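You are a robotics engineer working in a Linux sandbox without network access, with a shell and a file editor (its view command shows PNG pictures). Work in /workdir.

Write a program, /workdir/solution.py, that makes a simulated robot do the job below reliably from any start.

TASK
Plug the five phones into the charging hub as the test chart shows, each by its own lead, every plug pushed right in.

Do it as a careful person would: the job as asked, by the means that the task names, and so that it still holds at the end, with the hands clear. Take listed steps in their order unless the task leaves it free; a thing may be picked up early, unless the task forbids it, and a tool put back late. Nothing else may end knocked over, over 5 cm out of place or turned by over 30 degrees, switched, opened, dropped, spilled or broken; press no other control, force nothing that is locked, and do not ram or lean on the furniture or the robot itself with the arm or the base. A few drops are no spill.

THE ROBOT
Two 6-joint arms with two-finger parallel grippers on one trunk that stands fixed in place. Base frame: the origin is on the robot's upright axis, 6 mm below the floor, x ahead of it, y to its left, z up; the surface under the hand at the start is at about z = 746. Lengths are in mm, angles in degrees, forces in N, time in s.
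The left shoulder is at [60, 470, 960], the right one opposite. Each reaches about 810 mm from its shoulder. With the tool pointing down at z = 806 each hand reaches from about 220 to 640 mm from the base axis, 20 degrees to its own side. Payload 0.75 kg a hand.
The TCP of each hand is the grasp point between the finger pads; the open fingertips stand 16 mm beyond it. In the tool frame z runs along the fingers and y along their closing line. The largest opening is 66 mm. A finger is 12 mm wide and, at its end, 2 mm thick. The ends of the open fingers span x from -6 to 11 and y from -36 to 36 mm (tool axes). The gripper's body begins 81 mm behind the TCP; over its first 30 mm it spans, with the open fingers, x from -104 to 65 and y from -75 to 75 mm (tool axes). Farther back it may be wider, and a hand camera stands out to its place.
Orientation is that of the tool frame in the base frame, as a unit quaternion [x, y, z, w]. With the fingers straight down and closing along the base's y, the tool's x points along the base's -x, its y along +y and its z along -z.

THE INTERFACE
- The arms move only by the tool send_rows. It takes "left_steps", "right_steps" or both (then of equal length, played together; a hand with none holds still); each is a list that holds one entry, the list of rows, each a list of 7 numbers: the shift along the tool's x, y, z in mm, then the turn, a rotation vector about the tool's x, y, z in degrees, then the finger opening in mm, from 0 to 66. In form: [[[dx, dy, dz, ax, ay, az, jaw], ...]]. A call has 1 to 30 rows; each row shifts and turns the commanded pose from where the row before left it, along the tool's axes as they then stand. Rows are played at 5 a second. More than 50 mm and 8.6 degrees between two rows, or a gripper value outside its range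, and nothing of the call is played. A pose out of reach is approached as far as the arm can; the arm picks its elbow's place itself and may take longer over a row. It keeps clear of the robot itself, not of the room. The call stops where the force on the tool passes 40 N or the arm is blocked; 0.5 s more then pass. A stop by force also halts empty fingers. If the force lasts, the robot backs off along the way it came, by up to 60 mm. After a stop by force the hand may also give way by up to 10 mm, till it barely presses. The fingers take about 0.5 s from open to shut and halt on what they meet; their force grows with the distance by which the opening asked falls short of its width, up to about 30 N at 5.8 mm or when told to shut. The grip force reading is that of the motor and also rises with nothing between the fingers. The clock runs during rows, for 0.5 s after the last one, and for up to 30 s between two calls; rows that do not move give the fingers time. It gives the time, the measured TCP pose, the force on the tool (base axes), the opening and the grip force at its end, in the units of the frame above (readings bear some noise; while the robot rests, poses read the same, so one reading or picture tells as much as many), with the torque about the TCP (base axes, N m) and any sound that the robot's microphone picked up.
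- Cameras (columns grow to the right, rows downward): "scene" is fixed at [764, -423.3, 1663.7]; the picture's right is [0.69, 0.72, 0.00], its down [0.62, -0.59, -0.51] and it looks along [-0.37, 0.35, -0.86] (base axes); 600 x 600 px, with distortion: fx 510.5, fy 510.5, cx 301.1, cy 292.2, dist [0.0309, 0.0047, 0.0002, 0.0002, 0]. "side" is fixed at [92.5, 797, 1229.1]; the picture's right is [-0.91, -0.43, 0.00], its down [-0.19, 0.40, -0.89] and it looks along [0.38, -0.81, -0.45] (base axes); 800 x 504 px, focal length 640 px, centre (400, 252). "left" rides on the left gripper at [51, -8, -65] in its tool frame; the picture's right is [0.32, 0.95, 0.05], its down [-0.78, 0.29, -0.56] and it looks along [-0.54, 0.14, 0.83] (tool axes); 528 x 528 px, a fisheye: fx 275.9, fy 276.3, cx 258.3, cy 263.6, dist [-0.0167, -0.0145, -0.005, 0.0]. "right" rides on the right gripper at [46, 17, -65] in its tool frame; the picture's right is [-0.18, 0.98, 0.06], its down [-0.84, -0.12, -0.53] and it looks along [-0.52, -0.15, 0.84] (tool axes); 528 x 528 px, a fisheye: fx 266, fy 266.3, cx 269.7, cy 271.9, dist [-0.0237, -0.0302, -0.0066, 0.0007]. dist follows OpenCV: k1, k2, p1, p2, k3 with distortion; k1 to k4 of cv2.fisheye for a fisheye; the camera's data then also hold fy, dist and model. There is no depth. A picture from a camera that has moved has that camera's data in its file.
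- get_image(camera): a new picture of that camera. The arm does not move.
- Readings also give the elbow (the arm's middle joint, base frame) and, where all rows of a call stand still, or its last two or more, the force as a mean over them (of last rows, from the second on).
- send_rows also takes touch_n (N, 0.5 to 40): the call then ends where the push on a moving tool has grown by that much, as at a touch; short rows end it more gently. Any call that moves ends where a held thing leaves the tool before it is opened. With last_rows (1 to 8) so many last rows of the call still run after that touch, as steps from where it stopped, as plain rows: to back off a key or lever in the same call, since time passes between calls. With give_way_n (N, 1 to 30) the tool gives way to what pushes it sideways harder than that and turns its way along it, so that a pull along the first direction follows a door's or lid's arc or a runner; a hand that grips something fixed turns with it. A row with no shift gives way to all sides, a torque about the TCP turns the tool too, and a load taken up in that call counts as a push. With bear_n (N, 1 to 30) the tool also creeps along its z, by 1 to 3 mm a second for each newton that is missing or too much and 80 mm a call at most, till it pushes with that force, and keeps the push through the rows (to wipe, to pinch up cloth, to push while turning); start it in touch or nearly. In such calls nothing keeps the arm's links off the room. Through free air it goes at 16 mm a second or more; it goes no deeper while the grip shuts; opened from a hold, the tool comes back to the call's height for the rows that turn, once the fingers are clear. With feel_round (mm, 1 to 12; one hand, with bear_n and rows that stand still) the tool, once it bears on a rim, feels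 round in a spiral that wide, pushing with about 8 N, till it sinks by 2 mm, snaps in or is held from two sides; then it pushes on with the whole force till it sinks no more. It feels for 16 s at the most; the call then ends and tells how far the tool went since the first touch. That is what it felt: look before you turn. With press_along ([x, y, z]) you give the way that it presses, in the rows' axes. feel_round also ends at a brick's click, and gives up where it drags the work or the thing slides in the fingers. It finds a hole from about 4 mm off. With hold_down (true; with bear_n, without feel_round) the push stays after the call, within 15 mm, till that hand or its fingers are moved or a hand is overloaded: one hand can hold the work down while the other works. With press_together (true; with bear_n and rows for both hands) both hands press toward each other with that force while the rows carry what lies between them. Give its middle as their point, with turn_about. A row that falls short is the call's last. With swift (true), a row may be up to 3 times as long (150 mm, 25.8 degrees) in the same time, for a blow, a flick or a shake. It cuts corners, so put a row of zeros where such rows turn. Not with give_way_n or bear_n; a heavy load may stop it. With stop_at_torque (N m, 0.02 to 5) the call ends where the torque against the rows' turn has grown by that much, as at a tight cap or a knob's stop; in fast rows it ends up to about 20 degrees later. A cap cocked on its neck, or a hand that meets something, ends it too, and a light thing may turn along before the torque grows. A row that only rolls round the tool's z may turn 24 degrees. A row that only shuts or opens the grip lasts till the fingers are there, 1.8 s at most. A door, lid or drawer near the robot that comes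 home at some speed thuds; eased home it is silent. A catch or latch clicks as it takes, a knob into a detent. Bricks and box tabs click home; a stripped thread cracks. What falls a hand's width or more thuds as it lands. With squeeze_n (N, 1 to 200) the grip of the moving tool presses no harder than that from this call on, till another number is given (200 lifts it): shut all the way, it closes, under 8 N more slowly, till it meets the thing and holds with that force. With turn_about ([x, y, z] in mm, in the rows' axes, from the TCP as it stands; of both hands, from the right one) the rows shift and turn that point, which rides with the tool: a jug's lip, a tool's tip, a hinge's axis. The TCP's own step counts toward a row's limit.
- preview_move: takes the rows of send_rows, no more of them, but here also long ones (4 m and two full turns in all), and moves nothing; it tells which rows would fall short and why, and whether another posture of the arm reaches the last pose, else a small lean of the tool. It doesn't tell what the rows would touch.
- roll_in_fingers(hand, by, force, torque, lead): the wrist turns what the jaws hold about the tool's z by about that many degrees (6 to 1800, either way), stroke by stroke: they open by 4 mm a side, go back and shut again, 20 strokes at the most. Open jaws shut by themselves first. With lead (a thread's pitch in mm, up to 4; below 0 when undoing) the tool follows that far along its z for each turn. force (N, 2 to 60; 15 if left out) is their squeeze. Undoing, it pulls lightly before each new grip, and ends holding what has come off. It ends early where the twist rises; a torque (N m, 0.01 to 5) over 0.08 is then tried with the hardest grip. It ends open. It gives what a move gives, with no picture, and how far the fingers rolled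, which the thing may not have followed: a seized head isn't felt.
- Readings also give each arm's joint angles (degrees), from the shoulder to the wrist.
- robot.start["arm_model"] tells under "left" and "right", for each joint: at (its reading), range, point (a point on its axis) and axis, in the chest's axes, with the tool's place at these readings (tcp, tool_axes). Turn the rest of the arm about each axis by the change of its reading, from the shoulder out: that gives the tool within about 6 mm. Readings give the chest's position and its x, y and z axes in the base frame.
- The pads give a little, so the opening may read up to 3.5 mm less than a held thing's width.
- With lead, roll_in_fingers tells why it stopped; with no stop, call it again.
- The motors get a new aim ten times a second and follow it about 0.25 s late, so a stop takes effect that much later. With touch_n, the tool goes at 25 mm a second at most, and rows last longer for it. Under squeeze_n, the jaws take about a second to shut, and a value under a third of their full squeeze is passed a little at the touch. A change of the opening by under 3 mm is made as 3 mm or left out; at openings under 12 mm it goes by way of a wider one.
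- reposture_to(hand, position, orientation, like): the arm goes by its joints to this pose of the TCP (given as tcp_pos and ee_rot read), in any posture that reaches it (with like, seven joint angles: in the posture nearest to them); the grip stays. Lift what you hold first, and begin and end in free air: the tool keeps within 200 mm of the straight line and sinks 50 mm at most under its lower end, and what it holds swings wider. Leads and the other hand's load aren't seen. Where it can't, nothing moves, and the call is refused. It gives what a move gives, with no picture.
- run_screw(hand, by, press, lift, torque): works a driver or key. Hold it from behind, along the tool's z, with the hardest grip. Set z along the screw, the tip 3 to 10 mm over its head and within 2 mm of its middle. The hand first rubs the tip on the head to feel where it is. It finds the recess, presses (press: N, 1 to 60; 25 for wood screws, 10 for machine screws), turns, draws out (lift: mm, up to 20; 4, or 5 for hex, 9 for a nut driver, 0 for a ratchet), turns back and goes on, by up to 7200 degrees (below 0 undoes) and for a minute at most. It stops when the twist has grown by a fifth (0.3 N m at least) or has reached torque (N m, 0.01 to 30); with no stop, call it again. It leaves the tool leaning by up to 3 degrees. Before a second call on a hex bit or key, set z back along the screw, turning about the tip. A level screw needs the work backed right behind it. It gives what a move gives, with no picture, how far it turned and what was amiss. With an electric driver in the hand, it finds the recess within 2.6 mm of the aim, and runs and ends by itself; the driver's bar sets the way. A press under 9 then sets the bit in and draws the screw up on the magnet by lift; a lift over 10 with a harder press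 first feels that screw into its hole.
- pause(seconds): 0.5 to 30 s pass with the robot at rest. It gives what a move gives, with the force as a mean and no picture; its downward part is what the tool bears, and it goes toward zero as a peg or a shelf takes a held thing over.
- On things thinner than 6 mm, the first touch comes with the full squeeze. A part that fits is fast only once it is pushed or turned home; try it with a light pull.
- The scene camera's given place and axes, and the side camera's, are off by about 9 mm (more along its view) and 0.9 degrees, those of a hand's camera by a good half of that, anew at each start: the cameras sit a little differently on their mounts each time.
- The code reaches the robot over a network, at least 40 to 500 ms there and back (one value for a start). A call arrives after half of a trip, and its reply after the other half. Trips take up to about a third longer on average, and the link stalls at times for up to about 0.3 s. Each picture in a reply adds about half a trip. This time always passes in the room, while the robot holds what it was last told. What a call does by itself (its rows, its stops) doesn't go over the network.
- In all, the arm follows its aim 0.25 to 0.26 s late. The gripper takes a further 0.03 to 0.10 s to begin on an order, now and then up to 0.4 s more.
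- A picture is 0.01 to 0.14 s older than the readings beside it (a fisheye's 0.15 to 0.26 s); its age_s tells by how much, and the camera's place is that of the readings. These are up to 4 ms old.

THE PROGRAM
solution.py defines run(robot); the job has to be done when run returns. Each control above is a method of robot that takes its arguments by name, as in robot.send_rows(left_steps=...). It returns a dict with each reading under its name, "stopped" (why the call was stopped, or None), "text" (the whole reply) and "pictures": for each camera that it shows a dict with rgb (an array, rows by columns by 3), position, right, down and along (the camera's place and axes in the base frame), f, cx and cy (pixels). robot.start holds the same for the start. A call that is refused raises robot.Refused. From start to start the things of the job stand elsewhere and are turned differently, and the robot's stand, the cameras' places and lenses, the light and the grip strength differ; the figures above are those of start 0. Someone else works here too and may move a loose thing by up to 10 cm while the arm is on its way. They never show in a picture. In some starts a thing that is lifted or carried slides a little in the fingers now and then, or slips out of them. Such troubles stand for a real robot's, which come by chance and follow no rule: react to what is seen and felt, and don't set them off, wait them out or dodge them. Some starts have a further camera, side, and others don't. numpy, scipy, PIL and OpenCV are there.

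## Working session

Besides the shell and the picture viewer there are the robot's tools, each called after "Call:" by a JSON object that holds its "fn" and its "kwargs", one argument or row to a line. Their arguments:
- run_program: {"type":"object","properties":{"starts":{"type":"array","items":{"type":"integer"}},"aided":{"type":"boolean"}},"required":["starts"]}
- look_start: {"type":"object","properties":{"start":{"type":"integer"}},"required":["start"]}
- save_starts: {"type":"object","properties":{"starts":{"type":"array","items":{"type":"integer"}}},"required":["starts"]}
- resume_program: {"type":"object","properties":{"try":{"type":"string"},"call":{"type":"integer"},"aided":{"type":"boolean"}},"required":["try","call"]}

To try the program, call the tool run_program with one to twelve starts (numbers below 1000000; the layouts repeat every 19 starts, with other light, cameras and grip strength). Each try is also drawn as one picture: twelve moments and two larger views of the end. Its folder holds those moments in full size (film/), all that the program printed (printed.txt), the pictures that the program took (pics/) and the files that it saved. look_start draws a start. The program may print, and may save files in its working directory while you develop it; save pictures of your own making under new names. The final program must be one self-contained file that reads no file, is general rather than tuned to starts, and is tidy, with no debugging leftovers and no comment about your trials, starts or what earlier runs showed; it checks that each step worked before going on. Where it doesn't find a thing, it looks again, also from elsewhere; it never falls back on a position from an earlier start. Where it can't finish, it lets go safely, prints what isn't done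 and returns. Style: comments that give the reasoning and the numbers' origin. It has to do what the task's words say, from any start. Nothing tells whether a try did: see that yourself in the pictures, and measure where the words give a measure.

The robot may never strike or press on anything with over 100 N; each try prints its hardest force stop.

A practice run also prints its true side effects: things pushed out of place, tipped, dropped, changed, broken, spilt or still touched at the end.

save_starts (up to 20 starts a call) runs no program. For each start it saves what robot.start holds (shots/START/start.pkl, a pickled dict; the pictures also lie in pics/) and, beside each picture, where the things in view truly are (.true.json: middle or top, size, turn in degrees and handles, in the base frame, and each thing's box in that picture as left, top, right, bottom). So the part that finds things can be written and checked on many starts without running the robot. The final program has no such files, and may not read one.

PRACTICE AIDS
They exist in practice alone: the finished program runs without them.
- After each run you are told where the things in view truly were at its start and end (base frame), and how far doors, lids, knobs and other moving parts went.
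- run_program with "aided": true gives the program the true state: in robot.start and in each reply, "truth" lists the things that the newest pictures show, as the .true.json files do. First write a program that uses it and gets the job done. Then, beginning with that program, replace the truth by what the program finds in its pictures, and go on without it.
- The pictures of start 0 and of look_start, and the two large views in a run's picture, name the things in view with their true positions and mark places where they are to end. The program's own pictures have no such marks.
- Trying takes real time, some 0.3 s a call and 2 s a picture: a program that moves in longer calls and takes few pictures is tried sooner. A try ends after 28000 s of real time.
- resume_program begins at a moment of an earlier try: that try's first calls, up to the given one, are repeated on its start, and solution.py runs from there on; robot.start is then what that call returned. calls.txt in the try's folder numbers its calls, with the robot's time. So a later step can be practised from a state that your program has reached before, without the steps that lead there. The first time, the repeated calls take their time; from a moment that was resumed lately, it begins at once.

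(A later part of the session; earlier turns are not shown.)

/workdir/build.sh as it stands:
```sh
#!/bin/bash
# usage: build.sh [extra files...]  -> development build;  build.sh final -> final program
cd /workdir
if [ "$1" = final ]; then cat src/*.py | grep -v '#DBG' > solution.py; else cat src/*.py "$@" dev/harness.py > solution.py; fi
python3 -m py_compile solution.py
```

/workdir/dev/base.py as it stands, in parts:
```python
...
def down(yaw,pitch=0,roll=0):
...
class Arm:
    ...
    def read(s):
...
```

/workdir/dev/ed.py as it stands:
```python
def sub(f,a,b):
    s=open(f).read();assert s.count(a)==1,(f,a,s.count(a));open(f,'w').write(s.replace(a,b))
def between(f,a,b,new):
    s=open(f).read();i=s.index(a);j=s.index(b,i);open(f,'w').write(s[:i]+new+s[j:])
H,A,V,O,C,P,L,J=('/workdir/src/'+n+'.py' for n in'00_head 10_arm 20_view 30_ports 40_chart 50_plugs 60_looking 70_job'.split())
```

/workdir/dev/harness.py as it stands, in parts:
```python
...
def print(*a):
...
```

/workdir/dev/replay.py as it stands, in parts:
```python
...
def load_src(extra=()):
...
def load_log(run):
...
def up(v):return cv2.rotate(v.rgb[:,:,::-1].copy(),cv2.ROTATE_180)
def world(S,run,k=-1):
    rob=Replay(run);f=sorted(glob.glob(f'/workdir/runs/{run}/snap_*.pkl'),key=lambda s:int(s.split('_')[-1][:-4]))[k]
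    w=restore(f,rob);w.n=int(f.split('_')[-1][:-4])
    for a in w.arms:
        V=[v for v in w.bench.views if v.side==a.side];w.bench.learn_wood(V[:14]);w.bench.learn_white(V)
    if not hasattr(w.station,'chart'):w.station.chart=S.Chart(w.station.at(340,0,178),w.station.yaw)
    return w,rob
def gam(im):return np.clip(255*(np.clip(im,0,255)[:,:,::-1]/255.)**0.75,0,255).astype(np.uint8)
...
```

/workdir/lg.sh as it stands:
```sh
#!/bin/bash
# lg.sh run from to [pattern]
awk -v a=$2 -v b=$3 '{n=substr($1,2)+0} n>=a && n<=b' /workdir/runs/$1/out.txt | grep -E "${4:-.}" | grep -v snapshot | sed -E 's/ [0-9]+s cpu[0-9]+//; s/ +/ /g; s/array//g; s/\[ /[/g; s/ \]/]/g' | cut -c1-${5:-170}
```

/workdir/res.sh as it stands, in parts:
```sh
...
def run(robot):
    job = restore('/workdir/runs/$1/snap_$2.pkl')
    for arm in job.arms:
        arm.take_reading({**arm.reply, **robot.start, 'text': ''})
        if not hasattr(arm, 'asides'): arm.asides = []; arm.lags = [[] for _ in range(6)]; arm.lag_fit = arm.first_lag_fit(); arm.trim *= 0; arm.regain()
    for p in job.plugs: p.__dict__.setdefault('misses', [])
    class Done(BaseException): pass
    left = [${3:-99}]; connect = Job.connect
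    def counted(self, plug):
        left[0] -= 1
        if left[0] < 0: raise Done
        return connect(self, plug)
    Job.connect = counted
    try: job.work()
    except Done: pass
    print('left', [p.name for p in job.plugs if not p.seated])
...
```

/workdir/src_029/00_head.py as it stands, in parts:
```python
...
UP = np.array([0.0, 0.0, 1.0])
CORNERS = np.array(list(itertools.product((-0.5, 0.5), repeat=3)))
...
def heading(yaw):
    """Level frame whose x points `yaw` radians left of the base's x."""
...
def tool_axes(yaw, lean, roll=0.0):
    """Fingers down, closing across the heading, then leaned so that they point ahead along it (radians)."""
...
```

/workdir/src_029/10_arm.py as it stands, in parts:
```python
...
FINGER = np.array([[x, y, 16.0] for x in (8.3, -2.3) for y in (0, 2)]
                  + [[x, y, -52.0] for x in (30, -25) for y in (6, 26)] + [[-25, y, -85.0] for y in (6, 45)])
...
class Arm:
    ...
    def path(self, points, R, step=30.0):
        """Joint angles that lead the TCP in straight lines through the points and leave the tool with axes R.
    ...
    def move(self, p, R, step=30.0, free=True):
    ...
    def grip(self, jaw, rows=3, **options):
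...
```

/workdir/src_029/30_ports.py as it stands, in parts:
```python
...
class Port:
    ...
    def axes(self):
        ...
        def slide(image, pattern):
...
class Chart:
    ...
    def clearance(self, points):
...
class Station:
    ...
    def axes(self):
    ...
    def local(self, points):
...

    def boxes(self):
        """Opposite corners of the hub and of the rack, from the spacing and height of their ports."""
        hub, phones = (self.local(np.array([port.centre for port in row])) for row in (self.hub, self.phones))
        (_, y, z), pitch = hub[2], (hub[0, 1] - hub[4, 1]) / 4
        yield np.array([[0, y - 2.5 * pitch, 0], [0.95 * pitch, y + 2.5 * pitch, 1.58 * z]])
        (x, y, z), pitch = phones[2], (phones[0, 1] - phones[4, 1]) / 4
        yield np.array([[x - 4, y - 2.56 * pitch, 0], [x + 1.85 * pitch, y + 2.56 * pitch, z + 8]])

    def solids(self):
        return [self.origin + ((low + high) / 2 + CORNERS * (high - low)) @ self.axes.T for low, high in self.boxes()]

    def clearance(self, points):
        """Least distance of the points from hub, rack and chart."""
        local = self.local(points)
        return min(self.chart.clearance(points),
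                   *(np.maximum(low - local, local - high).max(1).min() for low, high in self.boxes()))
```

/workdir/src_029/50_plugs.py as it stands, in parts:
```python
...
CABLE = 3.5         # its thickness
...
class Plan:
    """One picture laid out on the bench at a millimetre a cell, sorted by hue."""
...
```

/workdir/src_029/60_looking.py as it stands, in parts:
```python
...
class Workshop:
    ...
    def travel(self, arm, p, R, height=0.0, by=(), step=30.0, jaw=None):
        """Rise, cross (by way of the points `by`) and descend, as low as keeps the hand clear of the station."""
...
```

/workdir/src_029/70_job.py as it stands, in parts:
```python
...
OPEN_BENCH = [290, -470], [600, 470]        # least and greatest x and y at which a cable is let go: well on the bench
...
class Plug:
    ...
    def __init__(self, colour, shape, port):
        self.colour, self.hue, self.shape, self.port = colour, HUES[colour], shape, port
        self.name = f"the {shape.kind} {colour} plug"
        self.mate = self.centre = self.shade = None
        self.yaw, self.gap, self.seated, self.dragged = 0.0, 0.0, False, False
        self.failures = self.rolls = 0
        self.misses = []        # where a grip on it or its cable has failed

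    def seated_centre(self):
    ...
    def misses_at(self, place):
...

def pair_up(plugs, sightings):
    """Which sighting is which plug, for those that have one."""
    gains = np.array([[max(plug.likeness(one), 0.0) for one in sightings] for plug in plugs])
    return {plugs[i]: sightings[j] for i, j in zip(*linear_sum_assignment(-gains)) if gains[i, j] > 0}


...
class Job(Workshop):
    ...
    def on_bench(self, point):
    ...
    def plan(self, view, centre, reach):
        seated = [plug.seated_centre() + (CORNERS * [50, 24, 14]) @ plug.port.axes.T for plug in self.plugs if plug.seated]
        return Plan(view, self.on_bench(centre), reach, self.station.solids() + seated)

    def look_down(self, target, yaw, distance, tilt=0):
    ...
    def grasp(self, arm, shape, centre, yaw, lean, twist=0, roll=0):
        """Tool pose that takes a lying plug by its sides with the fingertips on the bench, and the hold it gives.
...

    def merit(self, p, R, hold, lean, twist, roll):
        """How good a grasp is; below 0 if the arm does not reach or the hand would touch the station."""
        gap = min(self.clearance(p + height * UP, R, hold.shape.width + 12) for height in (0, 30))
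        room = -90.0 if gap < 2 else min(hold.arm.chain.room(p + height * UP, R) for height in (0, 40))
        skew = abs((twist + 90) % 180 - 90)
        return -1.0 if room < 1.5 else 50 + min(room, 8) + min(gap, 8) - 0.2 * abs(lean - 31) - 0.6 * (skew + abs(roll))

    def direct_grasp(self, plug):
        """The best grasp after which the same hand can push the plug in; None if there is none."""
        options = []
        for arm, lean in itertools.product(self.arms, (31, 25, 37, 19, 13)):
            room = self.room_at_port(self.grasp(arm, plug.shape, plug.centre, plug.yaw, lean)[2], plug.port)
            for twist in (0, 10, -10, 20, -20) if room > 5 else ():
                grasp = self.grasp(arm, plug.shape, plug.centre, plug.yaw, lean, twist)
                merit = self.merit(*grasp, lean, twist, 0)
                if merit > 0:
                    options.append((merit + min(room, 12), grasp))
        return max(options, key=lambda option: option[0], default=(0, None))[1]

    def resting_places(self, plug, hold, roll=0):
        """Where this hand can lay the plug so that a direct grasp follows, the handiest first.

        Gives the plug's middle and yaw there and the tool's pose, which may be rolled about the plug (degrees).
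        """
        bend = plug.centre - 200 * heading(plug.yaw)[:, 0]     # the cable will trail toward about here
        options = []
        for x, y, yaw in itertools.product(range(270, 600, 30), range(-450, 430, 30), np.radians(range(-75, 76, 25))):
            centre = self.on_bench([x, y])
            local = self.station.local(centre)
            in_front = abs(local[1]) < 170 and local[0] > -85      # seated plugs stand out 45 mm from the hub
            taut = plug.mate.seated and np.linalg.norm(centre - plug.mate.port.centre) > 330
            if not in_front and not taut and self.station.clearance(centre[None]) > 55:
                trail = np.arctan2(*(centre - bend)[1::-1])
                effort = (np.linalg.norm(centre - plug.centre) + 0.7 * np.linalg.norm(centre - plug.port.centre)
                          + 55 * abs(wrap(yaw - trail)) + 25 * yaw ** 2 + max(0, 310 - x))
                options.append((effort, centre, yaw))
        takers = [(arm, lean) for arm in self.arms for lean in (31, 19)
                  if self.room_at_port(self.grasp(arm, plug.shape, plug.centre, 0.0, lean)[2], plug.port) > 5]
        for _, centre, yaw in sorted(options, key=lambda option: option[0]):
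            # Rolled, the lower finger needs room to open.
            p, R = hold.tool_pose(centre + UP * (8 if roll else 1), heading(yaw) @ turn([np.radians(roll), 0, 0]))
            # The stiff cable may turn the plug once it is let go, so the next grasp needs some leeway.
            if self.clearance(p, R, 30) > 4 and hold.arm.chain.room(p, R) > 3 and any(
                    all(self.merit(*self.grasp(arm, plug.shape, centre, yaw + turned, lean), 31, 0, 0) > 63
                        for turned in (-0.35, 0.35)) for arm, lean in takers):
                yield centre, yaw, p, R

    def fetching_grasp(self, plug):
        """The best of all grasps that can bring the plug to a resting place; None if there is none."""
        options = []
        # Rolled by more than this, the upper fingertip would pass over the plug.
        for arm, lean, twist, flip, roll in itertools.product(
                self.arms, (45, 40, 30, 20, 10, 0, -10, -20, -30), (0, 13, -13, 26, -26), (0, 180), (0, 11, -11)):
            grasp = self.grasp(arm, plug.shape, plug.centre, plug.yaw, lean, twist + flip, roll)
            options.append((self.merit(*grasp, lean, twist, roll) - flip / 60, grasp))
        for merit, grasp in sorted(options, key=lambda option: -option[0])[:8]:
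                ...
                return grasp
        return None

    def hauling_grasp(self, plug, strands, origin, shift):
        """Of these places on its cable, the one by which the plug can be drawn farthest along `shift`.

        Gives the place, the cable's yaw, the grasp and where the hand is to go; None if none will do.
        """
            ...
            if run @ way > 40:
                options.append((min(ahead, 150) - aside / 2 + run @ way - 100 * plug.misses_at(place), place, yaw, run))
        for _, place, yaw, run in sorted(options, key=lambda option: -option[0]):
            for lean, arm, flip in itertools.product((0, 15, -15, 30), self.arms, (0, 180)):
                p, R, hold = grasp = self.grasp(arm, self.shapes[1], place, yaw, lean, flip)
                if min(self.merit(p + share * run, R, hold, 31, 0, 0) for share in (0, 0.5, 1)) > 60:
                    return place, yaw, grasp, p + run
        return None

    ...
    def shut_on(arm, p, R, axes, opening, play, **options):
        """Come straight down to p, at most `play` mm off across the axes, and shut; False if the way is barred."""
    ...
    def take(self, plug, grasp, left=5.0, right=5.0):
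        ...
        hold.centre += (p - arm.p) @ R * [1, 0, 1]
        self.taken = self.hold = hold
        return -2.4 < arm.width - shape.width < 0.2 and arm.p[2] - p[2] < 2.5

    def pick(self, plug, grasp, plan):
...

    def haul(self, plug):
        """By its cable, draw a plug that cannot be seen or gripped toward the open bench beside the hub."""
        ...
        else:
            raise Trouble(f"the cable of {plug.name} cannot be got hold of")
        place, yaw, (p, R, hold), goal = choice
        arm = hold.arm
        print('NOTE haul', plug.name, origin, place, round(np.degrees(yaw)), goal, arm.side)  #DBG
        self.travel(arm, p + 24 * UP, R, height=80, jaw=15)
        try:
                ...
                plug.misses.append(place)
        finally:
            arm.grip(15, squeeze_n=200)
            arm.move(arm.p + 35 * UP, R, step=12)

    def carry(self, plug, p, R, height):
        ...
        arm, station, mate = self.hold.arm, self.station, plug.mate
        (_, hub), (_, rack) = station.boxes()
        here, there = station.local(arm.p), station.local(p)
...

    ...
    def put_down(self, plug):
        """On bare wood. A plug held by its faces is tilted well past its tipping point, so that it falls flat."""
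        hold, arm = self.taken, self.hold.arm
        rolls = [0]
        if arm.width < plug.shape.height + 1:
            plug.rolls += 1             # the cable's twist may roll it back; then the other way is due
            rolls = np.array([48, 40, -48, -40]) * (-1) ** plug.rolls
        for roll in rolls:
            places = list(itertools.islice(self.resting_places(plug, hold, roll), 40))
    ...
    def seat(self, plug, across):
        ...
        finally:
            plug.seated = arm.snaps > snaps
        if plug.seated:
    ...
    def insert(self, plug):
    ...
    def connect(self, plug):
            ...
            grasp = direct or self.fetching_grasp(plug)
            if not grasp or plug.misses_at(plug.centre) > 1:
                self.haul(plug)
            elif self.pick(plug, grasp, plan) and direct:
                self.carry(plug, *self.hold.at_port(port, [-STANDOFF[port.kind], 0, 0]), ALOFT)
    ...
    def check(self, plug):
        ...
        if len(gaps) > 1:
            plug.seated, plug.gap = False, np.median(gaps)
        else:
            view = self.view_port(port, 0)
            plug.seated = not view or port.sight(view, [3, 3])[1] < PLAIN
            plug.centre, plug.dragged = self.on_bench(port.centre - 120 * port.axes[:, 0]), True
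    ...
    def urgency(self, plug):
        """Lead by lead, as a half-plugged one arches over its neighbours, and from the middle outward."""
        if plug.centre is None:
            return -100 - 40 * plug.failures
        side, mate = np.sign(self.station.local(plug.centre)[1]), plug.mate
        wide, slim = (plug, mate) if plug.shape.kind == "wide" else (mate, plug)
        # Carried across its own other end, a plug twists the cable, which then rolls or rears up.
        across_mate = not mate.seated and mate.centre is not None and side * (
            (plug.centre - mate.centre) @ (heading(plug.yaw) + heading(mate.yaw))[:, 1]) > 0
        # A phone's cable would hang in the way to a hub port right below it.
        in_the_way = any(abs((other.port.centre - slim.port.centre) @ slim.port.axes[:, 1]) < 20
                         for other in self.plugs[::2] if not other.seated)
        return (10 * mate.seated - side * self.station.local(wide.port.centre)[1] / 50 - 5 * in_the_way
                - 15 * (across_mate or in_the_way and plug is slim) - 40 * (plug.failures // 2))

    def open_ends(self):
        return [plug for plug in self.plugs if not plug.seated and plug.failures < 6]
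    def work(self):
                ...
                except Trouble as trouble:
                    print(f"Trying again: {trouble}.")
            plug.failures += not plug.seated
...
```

```bash
cd /workdir; grep -H -E "left the tool|slipped out|has been moved|shifted in" runs/0[12]*/out.txt | grep -v ROBOT | sed -E 's/runs\///; s/\/out.txt//; s/ cpu[0-9]+//; s/Trying again: //' | cut -c1-100; ./lg.sh 029_start38 224 227 'fit|shut' 150;  ./lg.sh 029_start35 262 275 'fit|shut|pick' 150; grep -h "fit " runs/029_start35/out.txt | head -12 | sed -E 's/.*\] (\[.*\] \[.*\])/\1/; s/ +/ /g' | tr '\n' ' '
```

```text
012_start7:sol.Trouble: the left arm was stopped (stopped in row 4 (left hand): the held thing left 
019_start10:[502 1021s] the slim white plug has shifted in the fingers.
019_start2:[432 837s] the right arm was stopped (stopped in row 5 (right hand): the held thing left 
020_start10:    raise Trouble(f"{plug.name} has shifted in the fingers")
020_start10:sol.Trouble: the slim white plug has shifted in the fingers
021_start21:[152 299s] the slim blue plug has shifted in the fingers.
021_start21:[171 336s] the slim blue plug has shifted in the fingers.
021_start21:[424 813s] the slim grey plug has shifted in the fingers.
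021_start21:[443 848s] the slim grey plug has shifted in the fingers.
021_start21:[483 919s] the slim blue plug has shifted in the fingers.
021_start21:[655 1231s] the slim grey plug has shifted in the fingers.
021_start23:[576 1345s] the slim grey plug has shifted in the fingers.
022_start19:[208 407s] the slim yellow plug has been moved.
022_start19:[213 416s] the slim yellow plug has been moved.
022_start19:[584 1116s] the wide white plug has shifted in the fingers.
022_start24:[229 455s] the slim yellow plug has shifted in the fingers.
029_start35:[274 592s] the slim white plug has shifted in the fingers.
029_start38:[119 284s] the right arm was stopped (stopped in row 5 (right hand): the held thing left
029_start38:[227 536s] the wide yellow plug has shifted in the fingers.
[224] shut [0.53 0.56 0.95] 14.2
[227] fit [4.38, 4.92, 4.72, 4.29] [9.21 -0.14 0.36] [0.41 1.56 1.39]
[267] pick left gaps 6.0 6.0 hue [0.95 1.] z [0.52 0. -0.86] q [33. 36. 97. -26. 20. 37.]
[271] shut [2.2 1.01 0.25] 10.9
[274] fit [4.52, 4.38, 4.4, 4.5] [-4.12 0. 2.37] [-0.45 0.5 -0.46]
[-0.11 0.11 -0.01] [-1.08 12.88 -0.2 ] [-0.68 -0.17 -0.06] [ 0.52 -0.52 -1.2 ] [0.04 0.03 0.47] [-1.52 1.55 -0.56] [0.81 0.01 0.62] [-1.32 0.2 -0.1 ] [-4.12 0. 2.37] [-0.45 0.5 -0.46] [-2.23 0.26 1.61] [-0.88 0.72 0.17] [-1.44 0.17 0.96] [0.15 0.1 0.59] [-1.37 0.22 3.15] [ 0.02 -12.04 -1.41] [-2.25 0.42 -1.18] [ 1.13 12.45 -1.95] [-0.7 0.04 0.25] [ 0.05 -0.55 -0.59] [-0.39 0.15 -0.13] [-0.02 -3.54 -0.99] [ 2.59 0.16 -1. ] [-0.26 -1.1 0.2 ] 
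```

```bash
cd /workdir; sed -n 1,62p src/30_ports.py; python3 - <<'E'
import sys;sys.path.insert(0,'dev')
from replay import *
L=load_log('029_start38')
for n in list(range(753,762))+list(range(822,828)):
    k,kw,o=L[n]
    if k!='get_image':print(n,k,len(kw.get('left_steps',[[]])[0]),o['left_tcp_pos'],o['left_wrist_force'],o['left_width'],o['left_finger_force'],(o['stopped'] or '')[:20])
E
```

```text
# ---------------------------------------------------------------- ports

# Hub and rack come in slightly different sizes. Their parts and plugs are to scale, so all their measures
# here, taken from rectified pictures, hold for ports that stand PITCH apart.
PITCH = {"wide": 55.7, "slim": 84.5}
PORT_SIZE = {"wide": np.array([15.4, 7.6]), "slim": np.array([11.4, 5.2])}      # outside the metal rim
RIM = 1.15
PLAIN = 0.55        # an empty port explains about 0.9 of the picture there, other things under 0.5


def plane_grid(centre, across, up, half_width, half_height, step):
    """Points of a picture-like grid on a plane: columns run along `across`, rows against `up`."""
    columns, rows = (np.arange(-round(half / step), round(half / step) + 1) * step for half in (half_width, half_height))
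    return centre + columns[None, :, None] * across - rows[:, None, None] * up


def soft_box(size, half, step, sigma):
    """A blurred rectangle on the same kind of grid."""
    x, y = (np.arange(-round(h / step), round(h / step) + 1) * step for h in half)
    x, y = (special.ndtr((t + s / 2) / w) - special.ndtr((t - s / 2) / w) for t, s, w in zip((x, y), size, sigma))
    return np.outer(y, x).astype(np.float32)


class Port:
    """A socket in an upright face; a plug goes in along `axes[:, 0]`."""

    def __init__(self, name, kind, scale, centre, yaw):
        self.name, self.kind, self.scale, self.centre, self.yaw = name, kind, scale, centre, yaw
        self.sightings, self.doubtful = [], False

    @property
    def axes(self):
        return heading(self.yaw)

    def sight(self, view, reach):
        """Pixel of the port's middle in a view and the share of the picture there that rim and hole explain."""
        step, size = 0.2, self.scale * PORT_SIZE[self.kind]
        line = (self.centre - view.eye) @ self.axes
        distance = np.linalg.norm(line)
        if line[0] < 0.35 * distance:
            return None, 0.0
        # About a pixel of blur, stretched where the face is seen at a slant.
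        sigma = 0.85 * distance / view.lens.f[0] * np.hypot(line[0], line[1:]) / line[0]
        half = size / 2 + [2.5, 1.2]
        hole = soft_box(size - 2 * RIM, half, step, sigma)
        rim = soft_box(size, half, step, sigma) - hole
        patterns = np.linalg.qr(np.c_[np.ones(hole.size), hole.ravel(), rim.ravel()])[0].T[1:]
        points = plane_grid(self.centre, -self.axes[:, 1], UP, *(half + reach), step)
        patch = np.sqrt(view.sample(view.rgb.astype(np.float32), points))

        def slide(image, pattern):
            return cv2.matchTemplate(image, pattern.reshape(hole.shape).astype(np.float32), cv2.TM_CCORR)

        explained, total, ones = 0.0, 0.02 * hole.size, np.ones_like(hole)
        for channel in cv2.split(patch - patch.mean((0, 1))):
            explained += sum(slide(channel, pattern) ** 2 for pattern in patterns)
            total += slide(channel ** 2, ones) - slide(channel, ones) ** 2 / hole.size
        bright_rim = slide(patch[..., 2].copy(), rim / rim.sum() - hole / hole.sum()) > 0
        best = peak(explained / total * bright_rim)
        if best is None:
            return None, 0.0
        row, column = best[0] + (np.array(hole.shape) - points.shape[:2]) / 2
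753 send_rows 12 [403.6, 56.5, 791.5] [1.2, -1.5, 1.5] 15.0 0.1 
754 send_rows 1 [403.6, 56.5, 791.5] [0.9, -1.0, 1.2] 15.0 0.1 
755 send_rows 6 [403.0, 57.1, 781.6] [-3.9, 1.9, 6.7] 14.5 0.2 
756 send_rows 7 [402.7, 55.3, 778.9] [-14.3, 14.6, 22.5] 12.6 0.0 
757 send_rows 5 [401.4, 58.8, 777.0] [0.5, -0.5, -0.7] 16.9 0.1 stopped in row 1 (le
758 reposture_to 0 [403.6, 58.5, 779.7] [0.3, 2.3, 0.2] 16.9 0.1 
759 send_rows 3 [403.4, 58.0, 779.8] [-1.7, 2.0, -1.9] 13.9 0.0 
760 send_rows 6 [410.2, 56.7, 821.0] [2.0, -4.4, -1.3] 13.9 0.0 
761 send_rows 11 [472.4, 90.4, 854.8] [-5.2, 4.8, -0.9] 13.9 0.0 
822 send_rows 19 [375.9, 3.4, 775.7] [2.8, -4.4, -7.6] 0.0 30.3 stopped in row 7 (le
823 reposture_to 0 [376.7, -0.2, 774.7] [2.4, -7.6, -4.3] 0.0 29.9 
824 send_rows 3 [377.3, 1.9, 774.6] [-0.3, -0.7, -1.5] 15.0 0.1 
825 send_rows 6 [383.0, 2.3, 812.1] [-4.4, 6.3, 0.7] 15.0 0.1 
826 send_rows 10 [471.8, 92.5, 851.7] [-5.1, 5.4, -0.5] 15.0 0.0 
827 send_rows 3 [472.2, 92.1, 851.7] [-5.5, 4.3, 0.5] 65.7 0.0 
```

```bash
cd /workdir; python3 - <<'E'
import sys;sys.path.insert(0,'dev')
from replay import *
for run,ns in(('027_start30',range(13,18)),('029_start38',[661,662,663,664,820,821,857,858,859,860,861,862])):
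  L=load_log(run)
  for n in ns:
    k,kw,o=L[n]
    if k!='get_image':print(n,k,o['time_s'],len(kw.get('left_steps',[[]])[0]),kw.get('squeeze_n'),o['left_tcp_pos'],o['left_wrist_force'],o['left_width'],o['left_finger_force'],(o['stopped'] or '')[:20])
E
```

```text
13 send_rows 627.5 7 None [481.7, 320.7, 763.6] [-1.6, -0.2, 4.5] 14.8 0.2 
14 send_rows 630.3 5 2 [482.1, 323.4, 763.6] [-0.6, 0.2, 8.4] 3.2 3.2 
15 send_rows 634.8 19 None [342.8, 380.2, 768.9] [-2.5, 0.0, 0.5] 3.2 4.0 
16 send_rows 636.2 3 200 [343.0, 380.1, 768.8] [-1.8, 0.7, 1.8] 15.1 0.1 
17 send_rows 638.1 6 None [344.0, 381.4, 803.9] [0.1, 1.0, -1.9] 15.1 0.1 
661 send_rows 1546.7 7 None [281.7, 91.3, 761.0] [-0.3, -1.0, 2.9] 15.0 0.0 
662 send_rows 1549.2 5 2 [283.1, 92.9, 761.2] [0.0, 1.3, 6.9] 5.0 3.2 
663 send_rows 1553.9 19 None [352.3, 225.0, 767.1] [-2.3, 1.9, 2.2] 5.0 4.3 
664 send_rows 1555.6 3 200 [352.7, 224.4, 767.1] [-2.0, 0.8, 1.0] 15.0 0.1 
820 send_rows 1906.2 6 None [377.7, -9.3, 762.0] [1.3, -1.0, 1.3] 15.3 0.0 
821 send_rows 1908.7 5 2 [376.5, -9.2, 761.1] [-1.8, 4.6, 2.6] 1.8 1.4 
857 send_rows 1996.3 6 None [382.7, -5.1, 772.6] [-1.1, 1.9, 0.8] 14.5 0.1 
858 send_rows 1997.8 3 None [382.7, -8.7, 788.7] [1.2, -1.4, -2.3] 14.5 0.1 
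859 send_rows 1999.9 6 None [381.2, -7.2, 772.6] [0.5, -0.3, 1.4] 14.5 0.1 
860 send_rows 2002.2 7 None [381.1, -6.9, 761.1] [-0.4, -0.9, 1.4] 14.5 0.2 
861 send_rows 2009.0 5 2 [380.9, -7.4, 761.1] [-0.1, 0.1, 5.0] 12.0 1.1 
862 send_rows 2010.5 3 200 [381.3, -6.4, 760.9] [-1.0, 5.9, 4.1] 14.8 0.1 
```

```bash
cd /workdir/dev; python3 - <<'E'
from ed import *
sub(O,"self.sightings, self.doubtful = [], False","self.sightings, self.doubtful, self.filled = [], False, False")
between(O,"    def boxes(self):","    def solids(self):",'''    def boxes(self):
        """Opposite corners of the hub, the rack and each seated plug, from the spacing and height of the ports."""
        ports = self.hub + self.phones
        centres = self.local(np.array([port.centre for port in ports]))
        (_, y, z), pitch = centres[2], (centres[0, 1] - centres[4, 1]) / 4
        hub = [0, y - 2.5 * pitch, 0], [0.95 * pitch, y + 2.5 * pitch, 1.58 * z]
        (x, y, z), pitch = centres[7], (centres[5, 1] - centres[9, 1]) / 4
        rack = [x - 4, y - 2.56 * pitch, 0], [x + 1.85 * pitch, y + 2.56 * pitch, z + 8]
        return np.array([hub, rack, *centres[[port.filled for port in ports], None] + [[-40, -11, -6], [0, 11, 6]]])

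''')
sub(O,'''        local = self.local(points)
        return min(self.chart.clearance(points),
                   *(np.maximum(low - local, local - high).max(1).min() for low, high in self.boxes()))
''','''        local, (low, high) = self.local(points).T[:, None], self.boxes().transpose(1, 2, 0)[..., None]
        return min(self.chart.clearance(points), np.maximum(low - local, local - high).max(0).min())
''')
sub(O,'"""Least distance of the points from hub, rack and chart."""','"""Least distance of the points from hub, rack, seated plugs and chart."""')
sub(J,'''        seated = [plug.seated_centre() + (CORNERS * [50, 24, 14]) @ plug.port.axes.T for plug in self.plugs if plug.seated]
        return Plan(view, self.on_bench(centre), reach, self.station.solids() + seated)
''','''        return Plan(view, self.on_bench(centre), reach, self.station.solids())
''')
sub(J,'''        self.yaw, self.gap, self.seated, self.dragged = 0.0, 0.0, False, False
        self.failures = self.rolls = 0
        self.misses = []        # where a grip on it or its cable has failed
''','''        self.yaw = self.gap = 0.0
        self.begun = self.dragged = False
        self.failures = self.rolls = 0
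        self.misses = []        # where a grip on it or its cable has failed

    @property
    def seated(self):
        return self.port.filled
''')
s=open(J).read()
s=s.replace("plug.seated = arm.snaps > snaps","plug.port.filled = arm.snaps > snaps").replace("plug.seated, plug.gap = False, np.median(gaps)","port.filled, plug.gap = False, np.median(gaps)").replace("plug.seated = not view or","port.filled = not view or")
open(J,'w').write(s)
sub(J,"(_, hub), (_, rack) = station.boxes()","hub, rack = station.boxes()[:2, 1]")
sub(J,'''        if arm.width < plug.shape.height + 1:
            plug.rolls += 1             # the cable's twist may roll it back; then the other way is due
            rolls = np.array([48, 40, -48, -40]) * (-1) ** plug.rolls
''','''        if not -2.4 < arm.width - plug.shape.width < -0.1:
            plug.rolls += 1             # the cable's twist may roll it back; then two tilts the other way are due
            rolls = np.array([-48, -40, 48, 40, 0]) * (-1) ** (plug.rolls // 2)
''')
sub(J,"A plug held by its faces is tilted","A plug held by its faces or edges is tilted")
between(J,"        if plug.centre is None:\n            return -100","    def open_ends",'''        if plug.centre is None:
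            return -100 - 30 * plug.failures
        side, mate = np.sign(self.station.local(plug.centre)[1]), plug.mate
        wide, slim = (plug, mate) if plug.shape.kind == "wide" else (mate, plug)
        # Carried across its own other end, a plug twists the cable, which then rolls or rears up.
        across_mate = not mate.seated and mate.centre is not None and side * (
            (plug.centre - mate.centre) @ (heading(plug.yaw) + heading(mate.yaw))[:, 1]) > 0
        # A phone's cable would hang in the way to a hub port right below it.
        in_the_way = any(abs((port.centre - slim.port.centre) @ port.axes[:, 1]) < 20
                         for port in self.station.hub if not port.filled)
        lead = 45 * (plug.begun or mate.begun) - side * self.station.local(wide.port.centre)[1] / 50 - 5 * in_the_way
        return lead - 15 * (across_mate and not plug.begun or in_the_way and plug is slim) - 30 * (plug.failures // 2)

''')
sub(J,'''        self.taken = self.hold = hold
''','''        self.taken = self.hold = hold
        plug.begun = True
''')
# hauling: high over the other cables, with a rolled hand if need be
between(J,"        for _, place, yaw, run in sorted(options","        return None\n\n    # -------- handling",'''        for _, place, yaw, run in sorted(options, key=lambda option: -option[0]):
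            for roll, lean, arm, flip in itertools.product((0, 11, -11), (0, 15, -15, 30), self.arms, (0, 180)):
                p, R, hold = grasp = self.grasp(arm, self.shapes[1], place, yaw, lean, flip, roll)
                if all(self.merit(end, R, hold, 31, 0, 0) > 60 for end in (p, p + run)):
                    return place, yaw, grasp, p + run
''')
between(J,"        self.travel(arm, p + 24 * UP, R, height=80, jaw=15)","        finally:\n            arm.grip(15",'''        plug.misses.append(place)           # unless all goes well
        self.travel(arm, p + 24 * UP, R, height=80, jaw=1)
        try:
            # Gripped this lightly, the cable slides through the fingers before it pulls a plug out of a port.
            if self.shut_on(arm, p, R, heading(yaw), 15, 2.5, squeeze_n=2) and CABLE - 1 < arm.width < CABLE + 2:
                self.travel(arm, goal + 5 * UP, R, height=80, step=12)
                print('   hauled', arm.width)  #DBG
                plug.misses.pop()
                plug.centre, plug.begun = origin + 0.8 * (goal - p), True
                plug.dragged = plug.mate.dragged = True
''')
E
cd ..; python3 - <<'E'
s=open('/workdir/res.sh').read()
s=s.replace("p.__dict__.setdefault('misses', [])","p.__dict__.setdefault('misses', []); p.port.__dict__.setdefault('filled', p.__dict__.get('seated')); p.__dict__.setdefault('begun', p.port.filled)")
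open('/workdir/res.sh','w').write(s)
s=open('/workdir/dev/replay.py').read()
s=s.replace("    return w,rob","    for p in w.plugs:p.port.__dict__.setdefault('filled',p.__dict__.get('seated'))\n    return w,rob")
open('/workdir/dev/replay.py','w').write(s)
E
grep -n "seated =" src/*.py; ./res.sh 029_start38 742 4
```

```text
(no output)
```

Call:
{"fn": "resume_program", "kwargs": {
  "try": "029_start38",
  "call": 742
}}

```text
start 38: the program ran to its end; ended at 1994 s after 114 calls; force stops 2, the hardest at 48 N; side effects: none; picture: runs/030_start38/film.png
truly, at the start (base frame, mm): red test lead middle [470.0, 300.0, 749.0]; wide red plug middle [592.0, 390.0, 750.0], turned -76.0 degrees; slim red plug middle [546.0, 339.0, 750.0], turned -24.0 degrees; white test lead middle [299.0, 282.0, 751.0]; wide white plug middle [405.0, 209.0, 750.0], turned -137.0 degrees; slim white plug middle [379.0, 200.0, 750.0], turned -152.0 degrees; blue test lead middle [403.0, -213.0, 749.0]; wide blue plug middle [539.0, -276.0, 750.0], turned -122.0 degrees; slim blue plug middle [429.0, -325.0, 750.0], turned -165.0 degrees; yellow test lead middle [343.0, 326.0, 749.0]; wide yellow plug middle [398.0, 385.0, 750.0], turned -91.0 degrees; slim yellow plug middle [464.0, 407.0, 750.0], turned -70.0 degrees; grey test lead middle [608.0, -371.0, 748.0]; wide grey plug middle [648.0, -277.0, 750.0], turned -62.0 degrees; slim grey plug middle [724.0, -282.0, 750.0], turned -41.0 degrees; pink phone middle [553.0, 121.0, 813.0], turned -84.0 degrees
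truly, at the end (base frame, mm): red test lead middle [341.0, 6.0, 767.0]; wide red plug middle [414.0, 47.0, 769.0], turned -85.0 degrees; slim red plug middle [483.0, 32.0, 812.0], turned -84.0 degrees; white test lead middle [329.0, 37.0, 757.0]; wide white plug middle [419.0, -3.0, 770.0], turned -89.0 degrees; slim white plug middle [455.0, 88.0, 753.0], turned -87.0 degrees; blue test lead middle [364.0, -143.0, 762.0]; wide blue plug middle [425.0, -55.0, 769.0], turned -84.0 degrees; slim blue plug middle [499.0, -129.0, 812.0], turned -84.0 degrees; yellow test lead middle [403.0, -31.0, 777.0]; wide yellow plug middle [430.0, -106.0, 769.0], turned -85.0 degrees; slim yellow plug middle [491.0, -48.0, 813.0], turned -84.0 degrees; grey test lead middle [373.0, -240.0, 768.0]; wide grey plug middle [436.0, -157.0, 769.0], turned -83.0 degrees; slim grey plug middle [508.0, -209.0, 812.0], turned -84.0 degrees; black phone middle [562.0, 40.0, 813.0], turned -84.0 degrees
```

```bash
cd /workdir; ./lg.sh 030_start38 0 200 'NOTE|Trying|pick|shut|====|haul|left' 130 | head -20; cd dev; cat > t43.py <<'E'
from replay import *
S=load_src();w,rob=world(S,'030_start38',0)
p=w.plugs[3];print(p.name,w.station.local(w.on_bench([456.8,92.8])),w.station.boxes()[:3].round().tolist(),w.station.origin,w.bench.z)
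E
python3 t43.py; python3 t41.py 030_start38:3 030_start38:5 030_start38:7 030_start38:9; ../lg.sh 030_start38 0 8 spot 200
```

```text
[0] ===== the slim white plug
[14] NOTE haul the slim white plug [456.7 92.76 751.76] [377.53 -4.03 751.76] 0 [332.87 139.55 765.36] left
[19] shut [0.61 -1.89 -0.49] 1.3
[34] NOTE haul the slim white plug [456.7 92.79 751.76] [314.53 6.97 751.76] 0 [293. 150.54 763.76] left
[39] shut [-1.82 -1.04 -1.18] 3.1
[40] ROBOT: ['stopped in row 18 (left hand): the held thing left the tool; the commanded pose is now the measured one']
[43] Trying again: the left arm was stopped (stopped in row 18 (left hand): the held thing left the tool; the commanded pose is no
[43] ===== the slim white plug
[48] pick left gaps 6.0 6.0 hue [0.99 1.] z [0.51 -0.41 -0.75] q [50. 35. 103. -88. 15. 120.]
[51] ROBOT: ['stopped in row 7 (left hand): the force on the tool passed its limit at 44 N (the readings are from after the stop);
[52] Trying again: the left arm was stopped (stopped in row 7 (left hand): the force on the tool passed its limit at 44 N (the rea
[53] ===== the slim white plug
[58] pick left gaps 6.0 6.0 hue [0.99 1.] z [0.58 -0.43 -0.69] q [52. 36. 105. 75. -22. -40.]
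[63] ROBOT: ['stopped in row 5 (left hand): the force on the tool passed its limit at 48 N (the readings are from after the stop);
[64] Trying again: the left arm was stopped (stopped in row 5 (left hand): the force on the tool passed its limit at 48 N (the rea
[65] ===== the slim white plug
[78] NOTE haul the slim white plug [456.76 93.77 751.76] [412.82 80.92 751.76] 0 [362.11 227.22 765.59] left
[88] shut [-1.58 -1.11 -1.03] 3.1
[89] ROBOT: ['stopped in row 6 (left hand): the held thing left the tool; the commanded pose is now the measured one']
[92] Trying again: the left arm was stopped (stopped in row 6 (left hand): the held thing left the tool; the commanded pose is now
the slim white plug [ 36.71 142.53   4.21] [[[0.0, -128.0, 0.0], [48.0, 128.0, 36.0]], [[62.0, -207.0, 0.0], [216.0, 207.0, 75.0]], [[-40.0, 91.0, 17.0], [-0.0, 113.0, 29.0]]] [436.01 -52.9  747.55] 747.7598878219341
[2] spot True [(0.61, 0.64, 1.03, 457.0, 92.0, 25)]
[4] spot True [(0.61, 0.63, 1.03, 457.0, 93.0, 22)]
```

View /workdir/v/a.png

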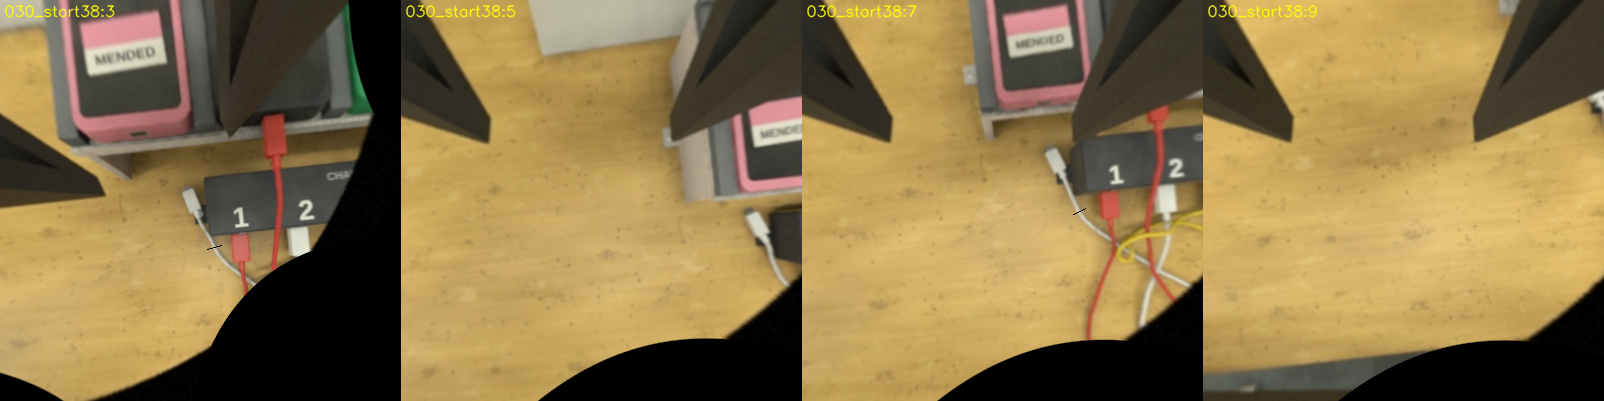

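```bash
cd /workdir/dev; python3 - <<'E'
from ed import *
between(J,"    def merit(self, p, R, hold","    def direct_grasp",'''    def ease(self, arm, p, R, jaw):
        """The room for coming down to this pose, from 0 to 1; far below 0 if out of reach or too near the station."""
        gap = min(self.clearance(p + height * UP, R, jaw) for height in (0, 30))
        room = -90.0 if gap < 3 else min(arm.chain.room(p + height * UP, R) for height in (0, 40))
        return -np.inf if room < 1.5 else (min(room, 8) + min(gap, 8)) / 16

    def merit(self, p, R, hold, lean=31, twist=0, roll=0):
        """How good a grasp is: 1 with ample room and the hand square to the plug at its usual lean."""
        return self.ease(hold.arm, p, R, hold.shape.width + 12) - abs(lean - 31) / 80 - (abs(twist) + abs(roll)) / 27

''')
between(J,"                merit = self.merit(*grasp, lean, twist, 0)","    def resting_places",'''                options.append((self.merit(*grasp, lean, twist) + min(room, 12) / 16, grasp))
        return next(ranked(options), None)

''')
sub(J,"centre, yaw + turned, lean), 31, 0, 0) > 63","centre, yaw + turned, lean)) > 0.8")
between(J,"            options.append((self.merit(*grasp, lean, twist, roll) - flip / 60","    def hauling_grasp",'''            options.append((self.merit(*grasp, lean, twist, roll) - 0.2 * bool(flip), grasp))
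        best = itertools.islice(ranked(options), 8)
        return next((grasp for grasp in best if next(self.resting_places(plug, grasp[2]), None)), None)

''')
sub(J,"options.append((min(ahead, 150) - aside / 2 + run @ way - 100 * plug.misses_at(place), place, yaw, run))","options.append((min(ahead, 150) - aside / 2 + run @ way - 100 * plug.misses_at(place), (place, yaw, run)))")
sub(J,"for _, place, yaw, run in sorted(options, key=lambda option: -option[0]):","for place, yaw, run in ranked(options):")
sub(J,"self.merit(end, R, hold, 31, 0, 0) > 60","self.ease(arm, end, R, 15) > 0.7")
sub(J,"                p, R, hold = grasp = self.grasp(arm, self.shapes[1]","                p, R, _ = self.grasp(arm, self.shapes[1]")
sub(J,"return place, yaw, grasp, p + run","return place, yaw, arm, p, R, p + run")
sub(J,"Gives the place, the cable's yaw, the grasp and where","Gives the place, the cable's yaw, the arm, its pose and where")
sub(J,'''        place, yaw, (p, R, hold), goal = choice
        arm = hold.arm
''','''        place, yaw, arm, p, R, goal = choice
''')
sub(J,"options.append((effort, centre, yaw))","options.append((-effort, (centre, yaw)))")
sub(J,"for _, centre, yaw in sorted(options, key=lambda option: option[0]):","for centre, yaw in ranked(options):")
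sub(J,'''def pair_up(plugs''','''def ranked(options):
    """Of (merit, choice) pairs, the possible choices from the best down."""
    return (choice for merit, choice in sorted(options, key=lambda option: -option[0]) if merit > -np.inf)


def pair_up(plugs''')
sub(J,'''    def haul(self, plug):''','''    def slide(self, plug):
        """With the shut fingertips on top of it, slide a plug clear of the station; False if they cannot get there."""
        goals = [self.on_bench(np.clip(plug.centre[:2] + 65 * heading(yaw)[:2, 0], *OPEN_BENCH))
                 for yaw in np.radians(range(90, 271, 15))]
        run = max(goals, key=lambda goal: self.station.clearance(goal[None])) - plug.centre
        options = []
        for arm, yaw, lean, roll in itertools.product(self.arms, range(-90, 91, 30), (0, 20, 35), range(-30, 31, 15)):
            R = tool_axes(*np.radians([yaw, lean, roll]))
            tips = FINGER[:4:2] @ R.T
            p = plug.centre - tips[tips[:, 2] < tips[:, 2].min() + 1].mean(0)
            options.append((min(self.ease(arm, end, R, 0) for end in (p, p + run)) - (lean + abs(roll)) / 300, (arm, p, R)))
        for arm, p, R in ranked(options):
            plug.misses.append(plug.centre)
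            self.travel(arm, p + 24 * UP, R, height=80, jaw=1)
            for height in (11, 7, 4, 1, -2):
                arm.move(p + height * UP, R, step=4, free=False)
                print('   down', arm.p - p, arm.force)  #DBG
                if height < 11 and arm.p[2] - p[2] - height > 2:        # held up this far, it presses with about 5 N
                    break
            arm.move(p + run + height * UP, R, step=5, free=False)
            print('NOTE slide', plug.name, plug.centre, run, arm.p - p, arm.force)  #DBG
            plug.centre = plug.centre + run
            arm.move(p + run + 35 * UP, R, step=12)
            return True
        return False

    def haul(self, plug):''')
sub(J,'''            if not grasp or plug.misses_at(plug.centre) > 1:
                self.haul(plug)
''','''            misses, cramped = plug.misses_at(plug.centre), self.station.clearance(plug.centre[None]) < 30
            if not grasp or misses + cramped > 1:
                if not (cramped and misses < 3 and self.slide(plug)):
                    self.haul(plug)
''')
E
cd ..; ./res.sh 029_start38 742 3
```

```text
(no output)
```

Call:
{"fn": "resume_program", "kwargs": {
  "try": "029_start38",
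  "call": 742
}}

```text
start 38: the program ran to its end; ended at 2408 s after 277 calls; force stops 0; side effects: none; picture: runs/031_start38/film.png
truly, at the start (base frame, mm): red test lead middle [470.0, 300.0, 749.0]; wide red plug middle [592.0, 390.0, 750.0], turned -76.0 degrees; slim red plug middle [546.0, 339.0, 750.0], turned -24.0 degrees; white test lead middle [299.0, 282.0, 751.0]; wide white plug middle [405.0, 209.0, 750.0], turned -137.0 degrees; slim white plug middle [379.0, 200.0, 750.0], turned -152.0 degrees; blue test lead middle [403.0, -213.0, 749.0]; wide blue plug middle [539.0, -276.0, 750.0], turned -122.0 degrees; slim blue plug middle [429.0, -325.0, 750.0], turned -165.0 degrees; yellow test lead middle [343.0, 326.0, 749.0]; wide yellow plug middle [398.0, 385.0, 750.0], turned -91.0 degrees; slim yellow plug middle [464.0, 407.0, 750.0], turned -70.0 degrees; grey test lead middle [608.0, -371.0, 748.0]; wide grey plug middle [648.0, -277.0, 750.0], turned -62.0 degrees; slim grey plug middle [724.0, -282.0, 750.0], turned -41.0 degrees; pink phone middle [553.0, 121.0, 813.0], turned -84.0 degrees
truly, at the end (base frame, mm): red test lead middle [359.0, 84.0, 767.0]; wide red plug middle [414.0, 47.0, 769.0], turned -85.0 degrees; slim red plug middle [483.0, 32.0, 812.0], turned -84.0 degrees; white test lead middle [331.0, 65.0, 765.0]; wide white plug middle [420.0, -4.0, 769.0], turned -85.0 degrees; slim white plug middle [426.0, 78.0, 754.0], turned -169.0 degrees; blue test lead middle [364.0, -143.0, 762.0]; wide blue plug middle [425.0, -55.0, 769.0], turned -84.0 degrees; slim blue plug middle [499.0, -129.0, 812.0], turned -84.0 degrees; yellow test lead middle [404.0, -23.0, 779.0]; wide yellow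 plug middle [430.0, -106.0, 769.0], turned -86.0 degrees; slim yellow plug middle [491.0, -48.0, 813.0], turned -84.0 degrees; grey test lead middle [373.0, -240.0, 768.0]; wide grey plug middle [436.0, -157.0, 769.0], turned -83.0 degrees; slim grey plug middle [508.0, -209.0, 812.0], turned -84.0 degrees; pink phone middle [553.0, 121.0, 813.0], turned -84.0 degrees
```

```bash
cd /workdir; ./lg.sh 031_start38 0 200 'NOTE|Trying|pick|shut|====|haul|left|down|spot|Error' 130 | head -24
```

```text
[0] ===== the slim white plug
[2] spot True [(0.61, 0.64, 1.03, 456.0, 92.0, 25)]
[4] spot True [(0.61, 0.63, 1.05, 457.0, 93.0, 22)]
[6] down [-1.65 1.34 8.45] [0.1 -0.7 1.3]
[7] down [0.06 0.98 4.93] [-3.2 2. 1.8]
[8] down [0.98 -0.33 4.62] [-1.3 1.4 2.9]
[9] down [2.33 -1.76 4.33] [0.4 0.5 4.2]
[10] NOTE slide the slim white plug [456.87 92.92 751.76] [-45.96 45.96 0.] [-47.04 46.32 0.08] [2.1 -3.4 -1.4]
[14] spot True [(0.6, 0.63, 1.15, 454.0, 93.0, 27)]
[16] spot True [(0.64, 0.66, 1.04, 453.0, 94.0, 25)]
[18] down [-1.63 -0.65 10.6] [-3.2 2.3 1.8]
[19] down [0.49 -1.01 7.04] [-2.8 0.9 2.]
[20] down [1.96 -0.84 5.99] [-3.1 2.2 4.1]
[21] down [2.57 -1.72 5.51] [-0.3 1. 6.]
[22] NOTE slide the slim white plug [453.32 93.56 751.76] [-45.96 45.96 0.] [-47.06 46.62 -0.18] [2.8 -2.5 -1.7]
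[26] spot False [(0.58, 0.63, 1.17, 453.0, 93.0, 28)]
[28] spot False [(0.64, 0.66, 1.08, 452.0, 93.0, 27)]
[30] spot False [(0.57, 0.64, 1.13, 456.0, 92.0, 29)]
[32] spot True [(0.64, 0.69, 1.12, 453.0, 92.0, 27)]
[34] spot False [(0.62, 0.67, 1.11, 454.0, 92.0, 28)]
[36] spot False [(0.49, 0.53, 1.09, 454.0, 92.0, 31)]
[38] spot False []
[41] spot False []
[44] spot False []
```

```bash
cd /workdir; ./lg.sh 031_start38 45 300 'NOTE|Trying|pick|shut|====|haul|left|spot True|Error' 130 | head -40; cd dev; python3 pics.py 5 0.6 264 031_start38 14-32
```

```text
[72] spot True [(0.65, 0.67, 1.06, 452.0, 94.0, 26)]
[77] NOTE slide the slim white plug [452.16 93.63 751.76] [-45.96 45.96 0.] [-48.94 45.27 2.17] [3.1 -2.5 -3.2]
[137] NOTE haul the slim white plug [406.19 139.59 751.76] [375.53 -3.03 751.76] 0 [366.42 146.76 765.36] left
[142] shut [-0.59 1.01 -0.58] 7.6
[144] Trying again: the slim white plug was not found.
[144] ===== the slim white plug
[203] NOTE haul the slim white plug [406.19 139.59 751.76] [316.53 7.97 751.76] 0 [311.66 157.76 763.76] left
[208] shut [-0.26 0.77 -0.83] 6.9
[210] Trying again: the slim white plug was not found.
[210] ===== the slim white plug
[269] NOTE haul the slim white plug [406.19 139.59 751.76] [347.53 -13.03 751.76] 60 [341.16 139.36 763.76] left
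[274] shut [-0.99 -0.39 -1.23] 3.1
[275] hauled 3.1
[277] Trying again: the slim white plug was not found.
[277] ===== the slim white plug
[277] left ['the slim white plug']
```

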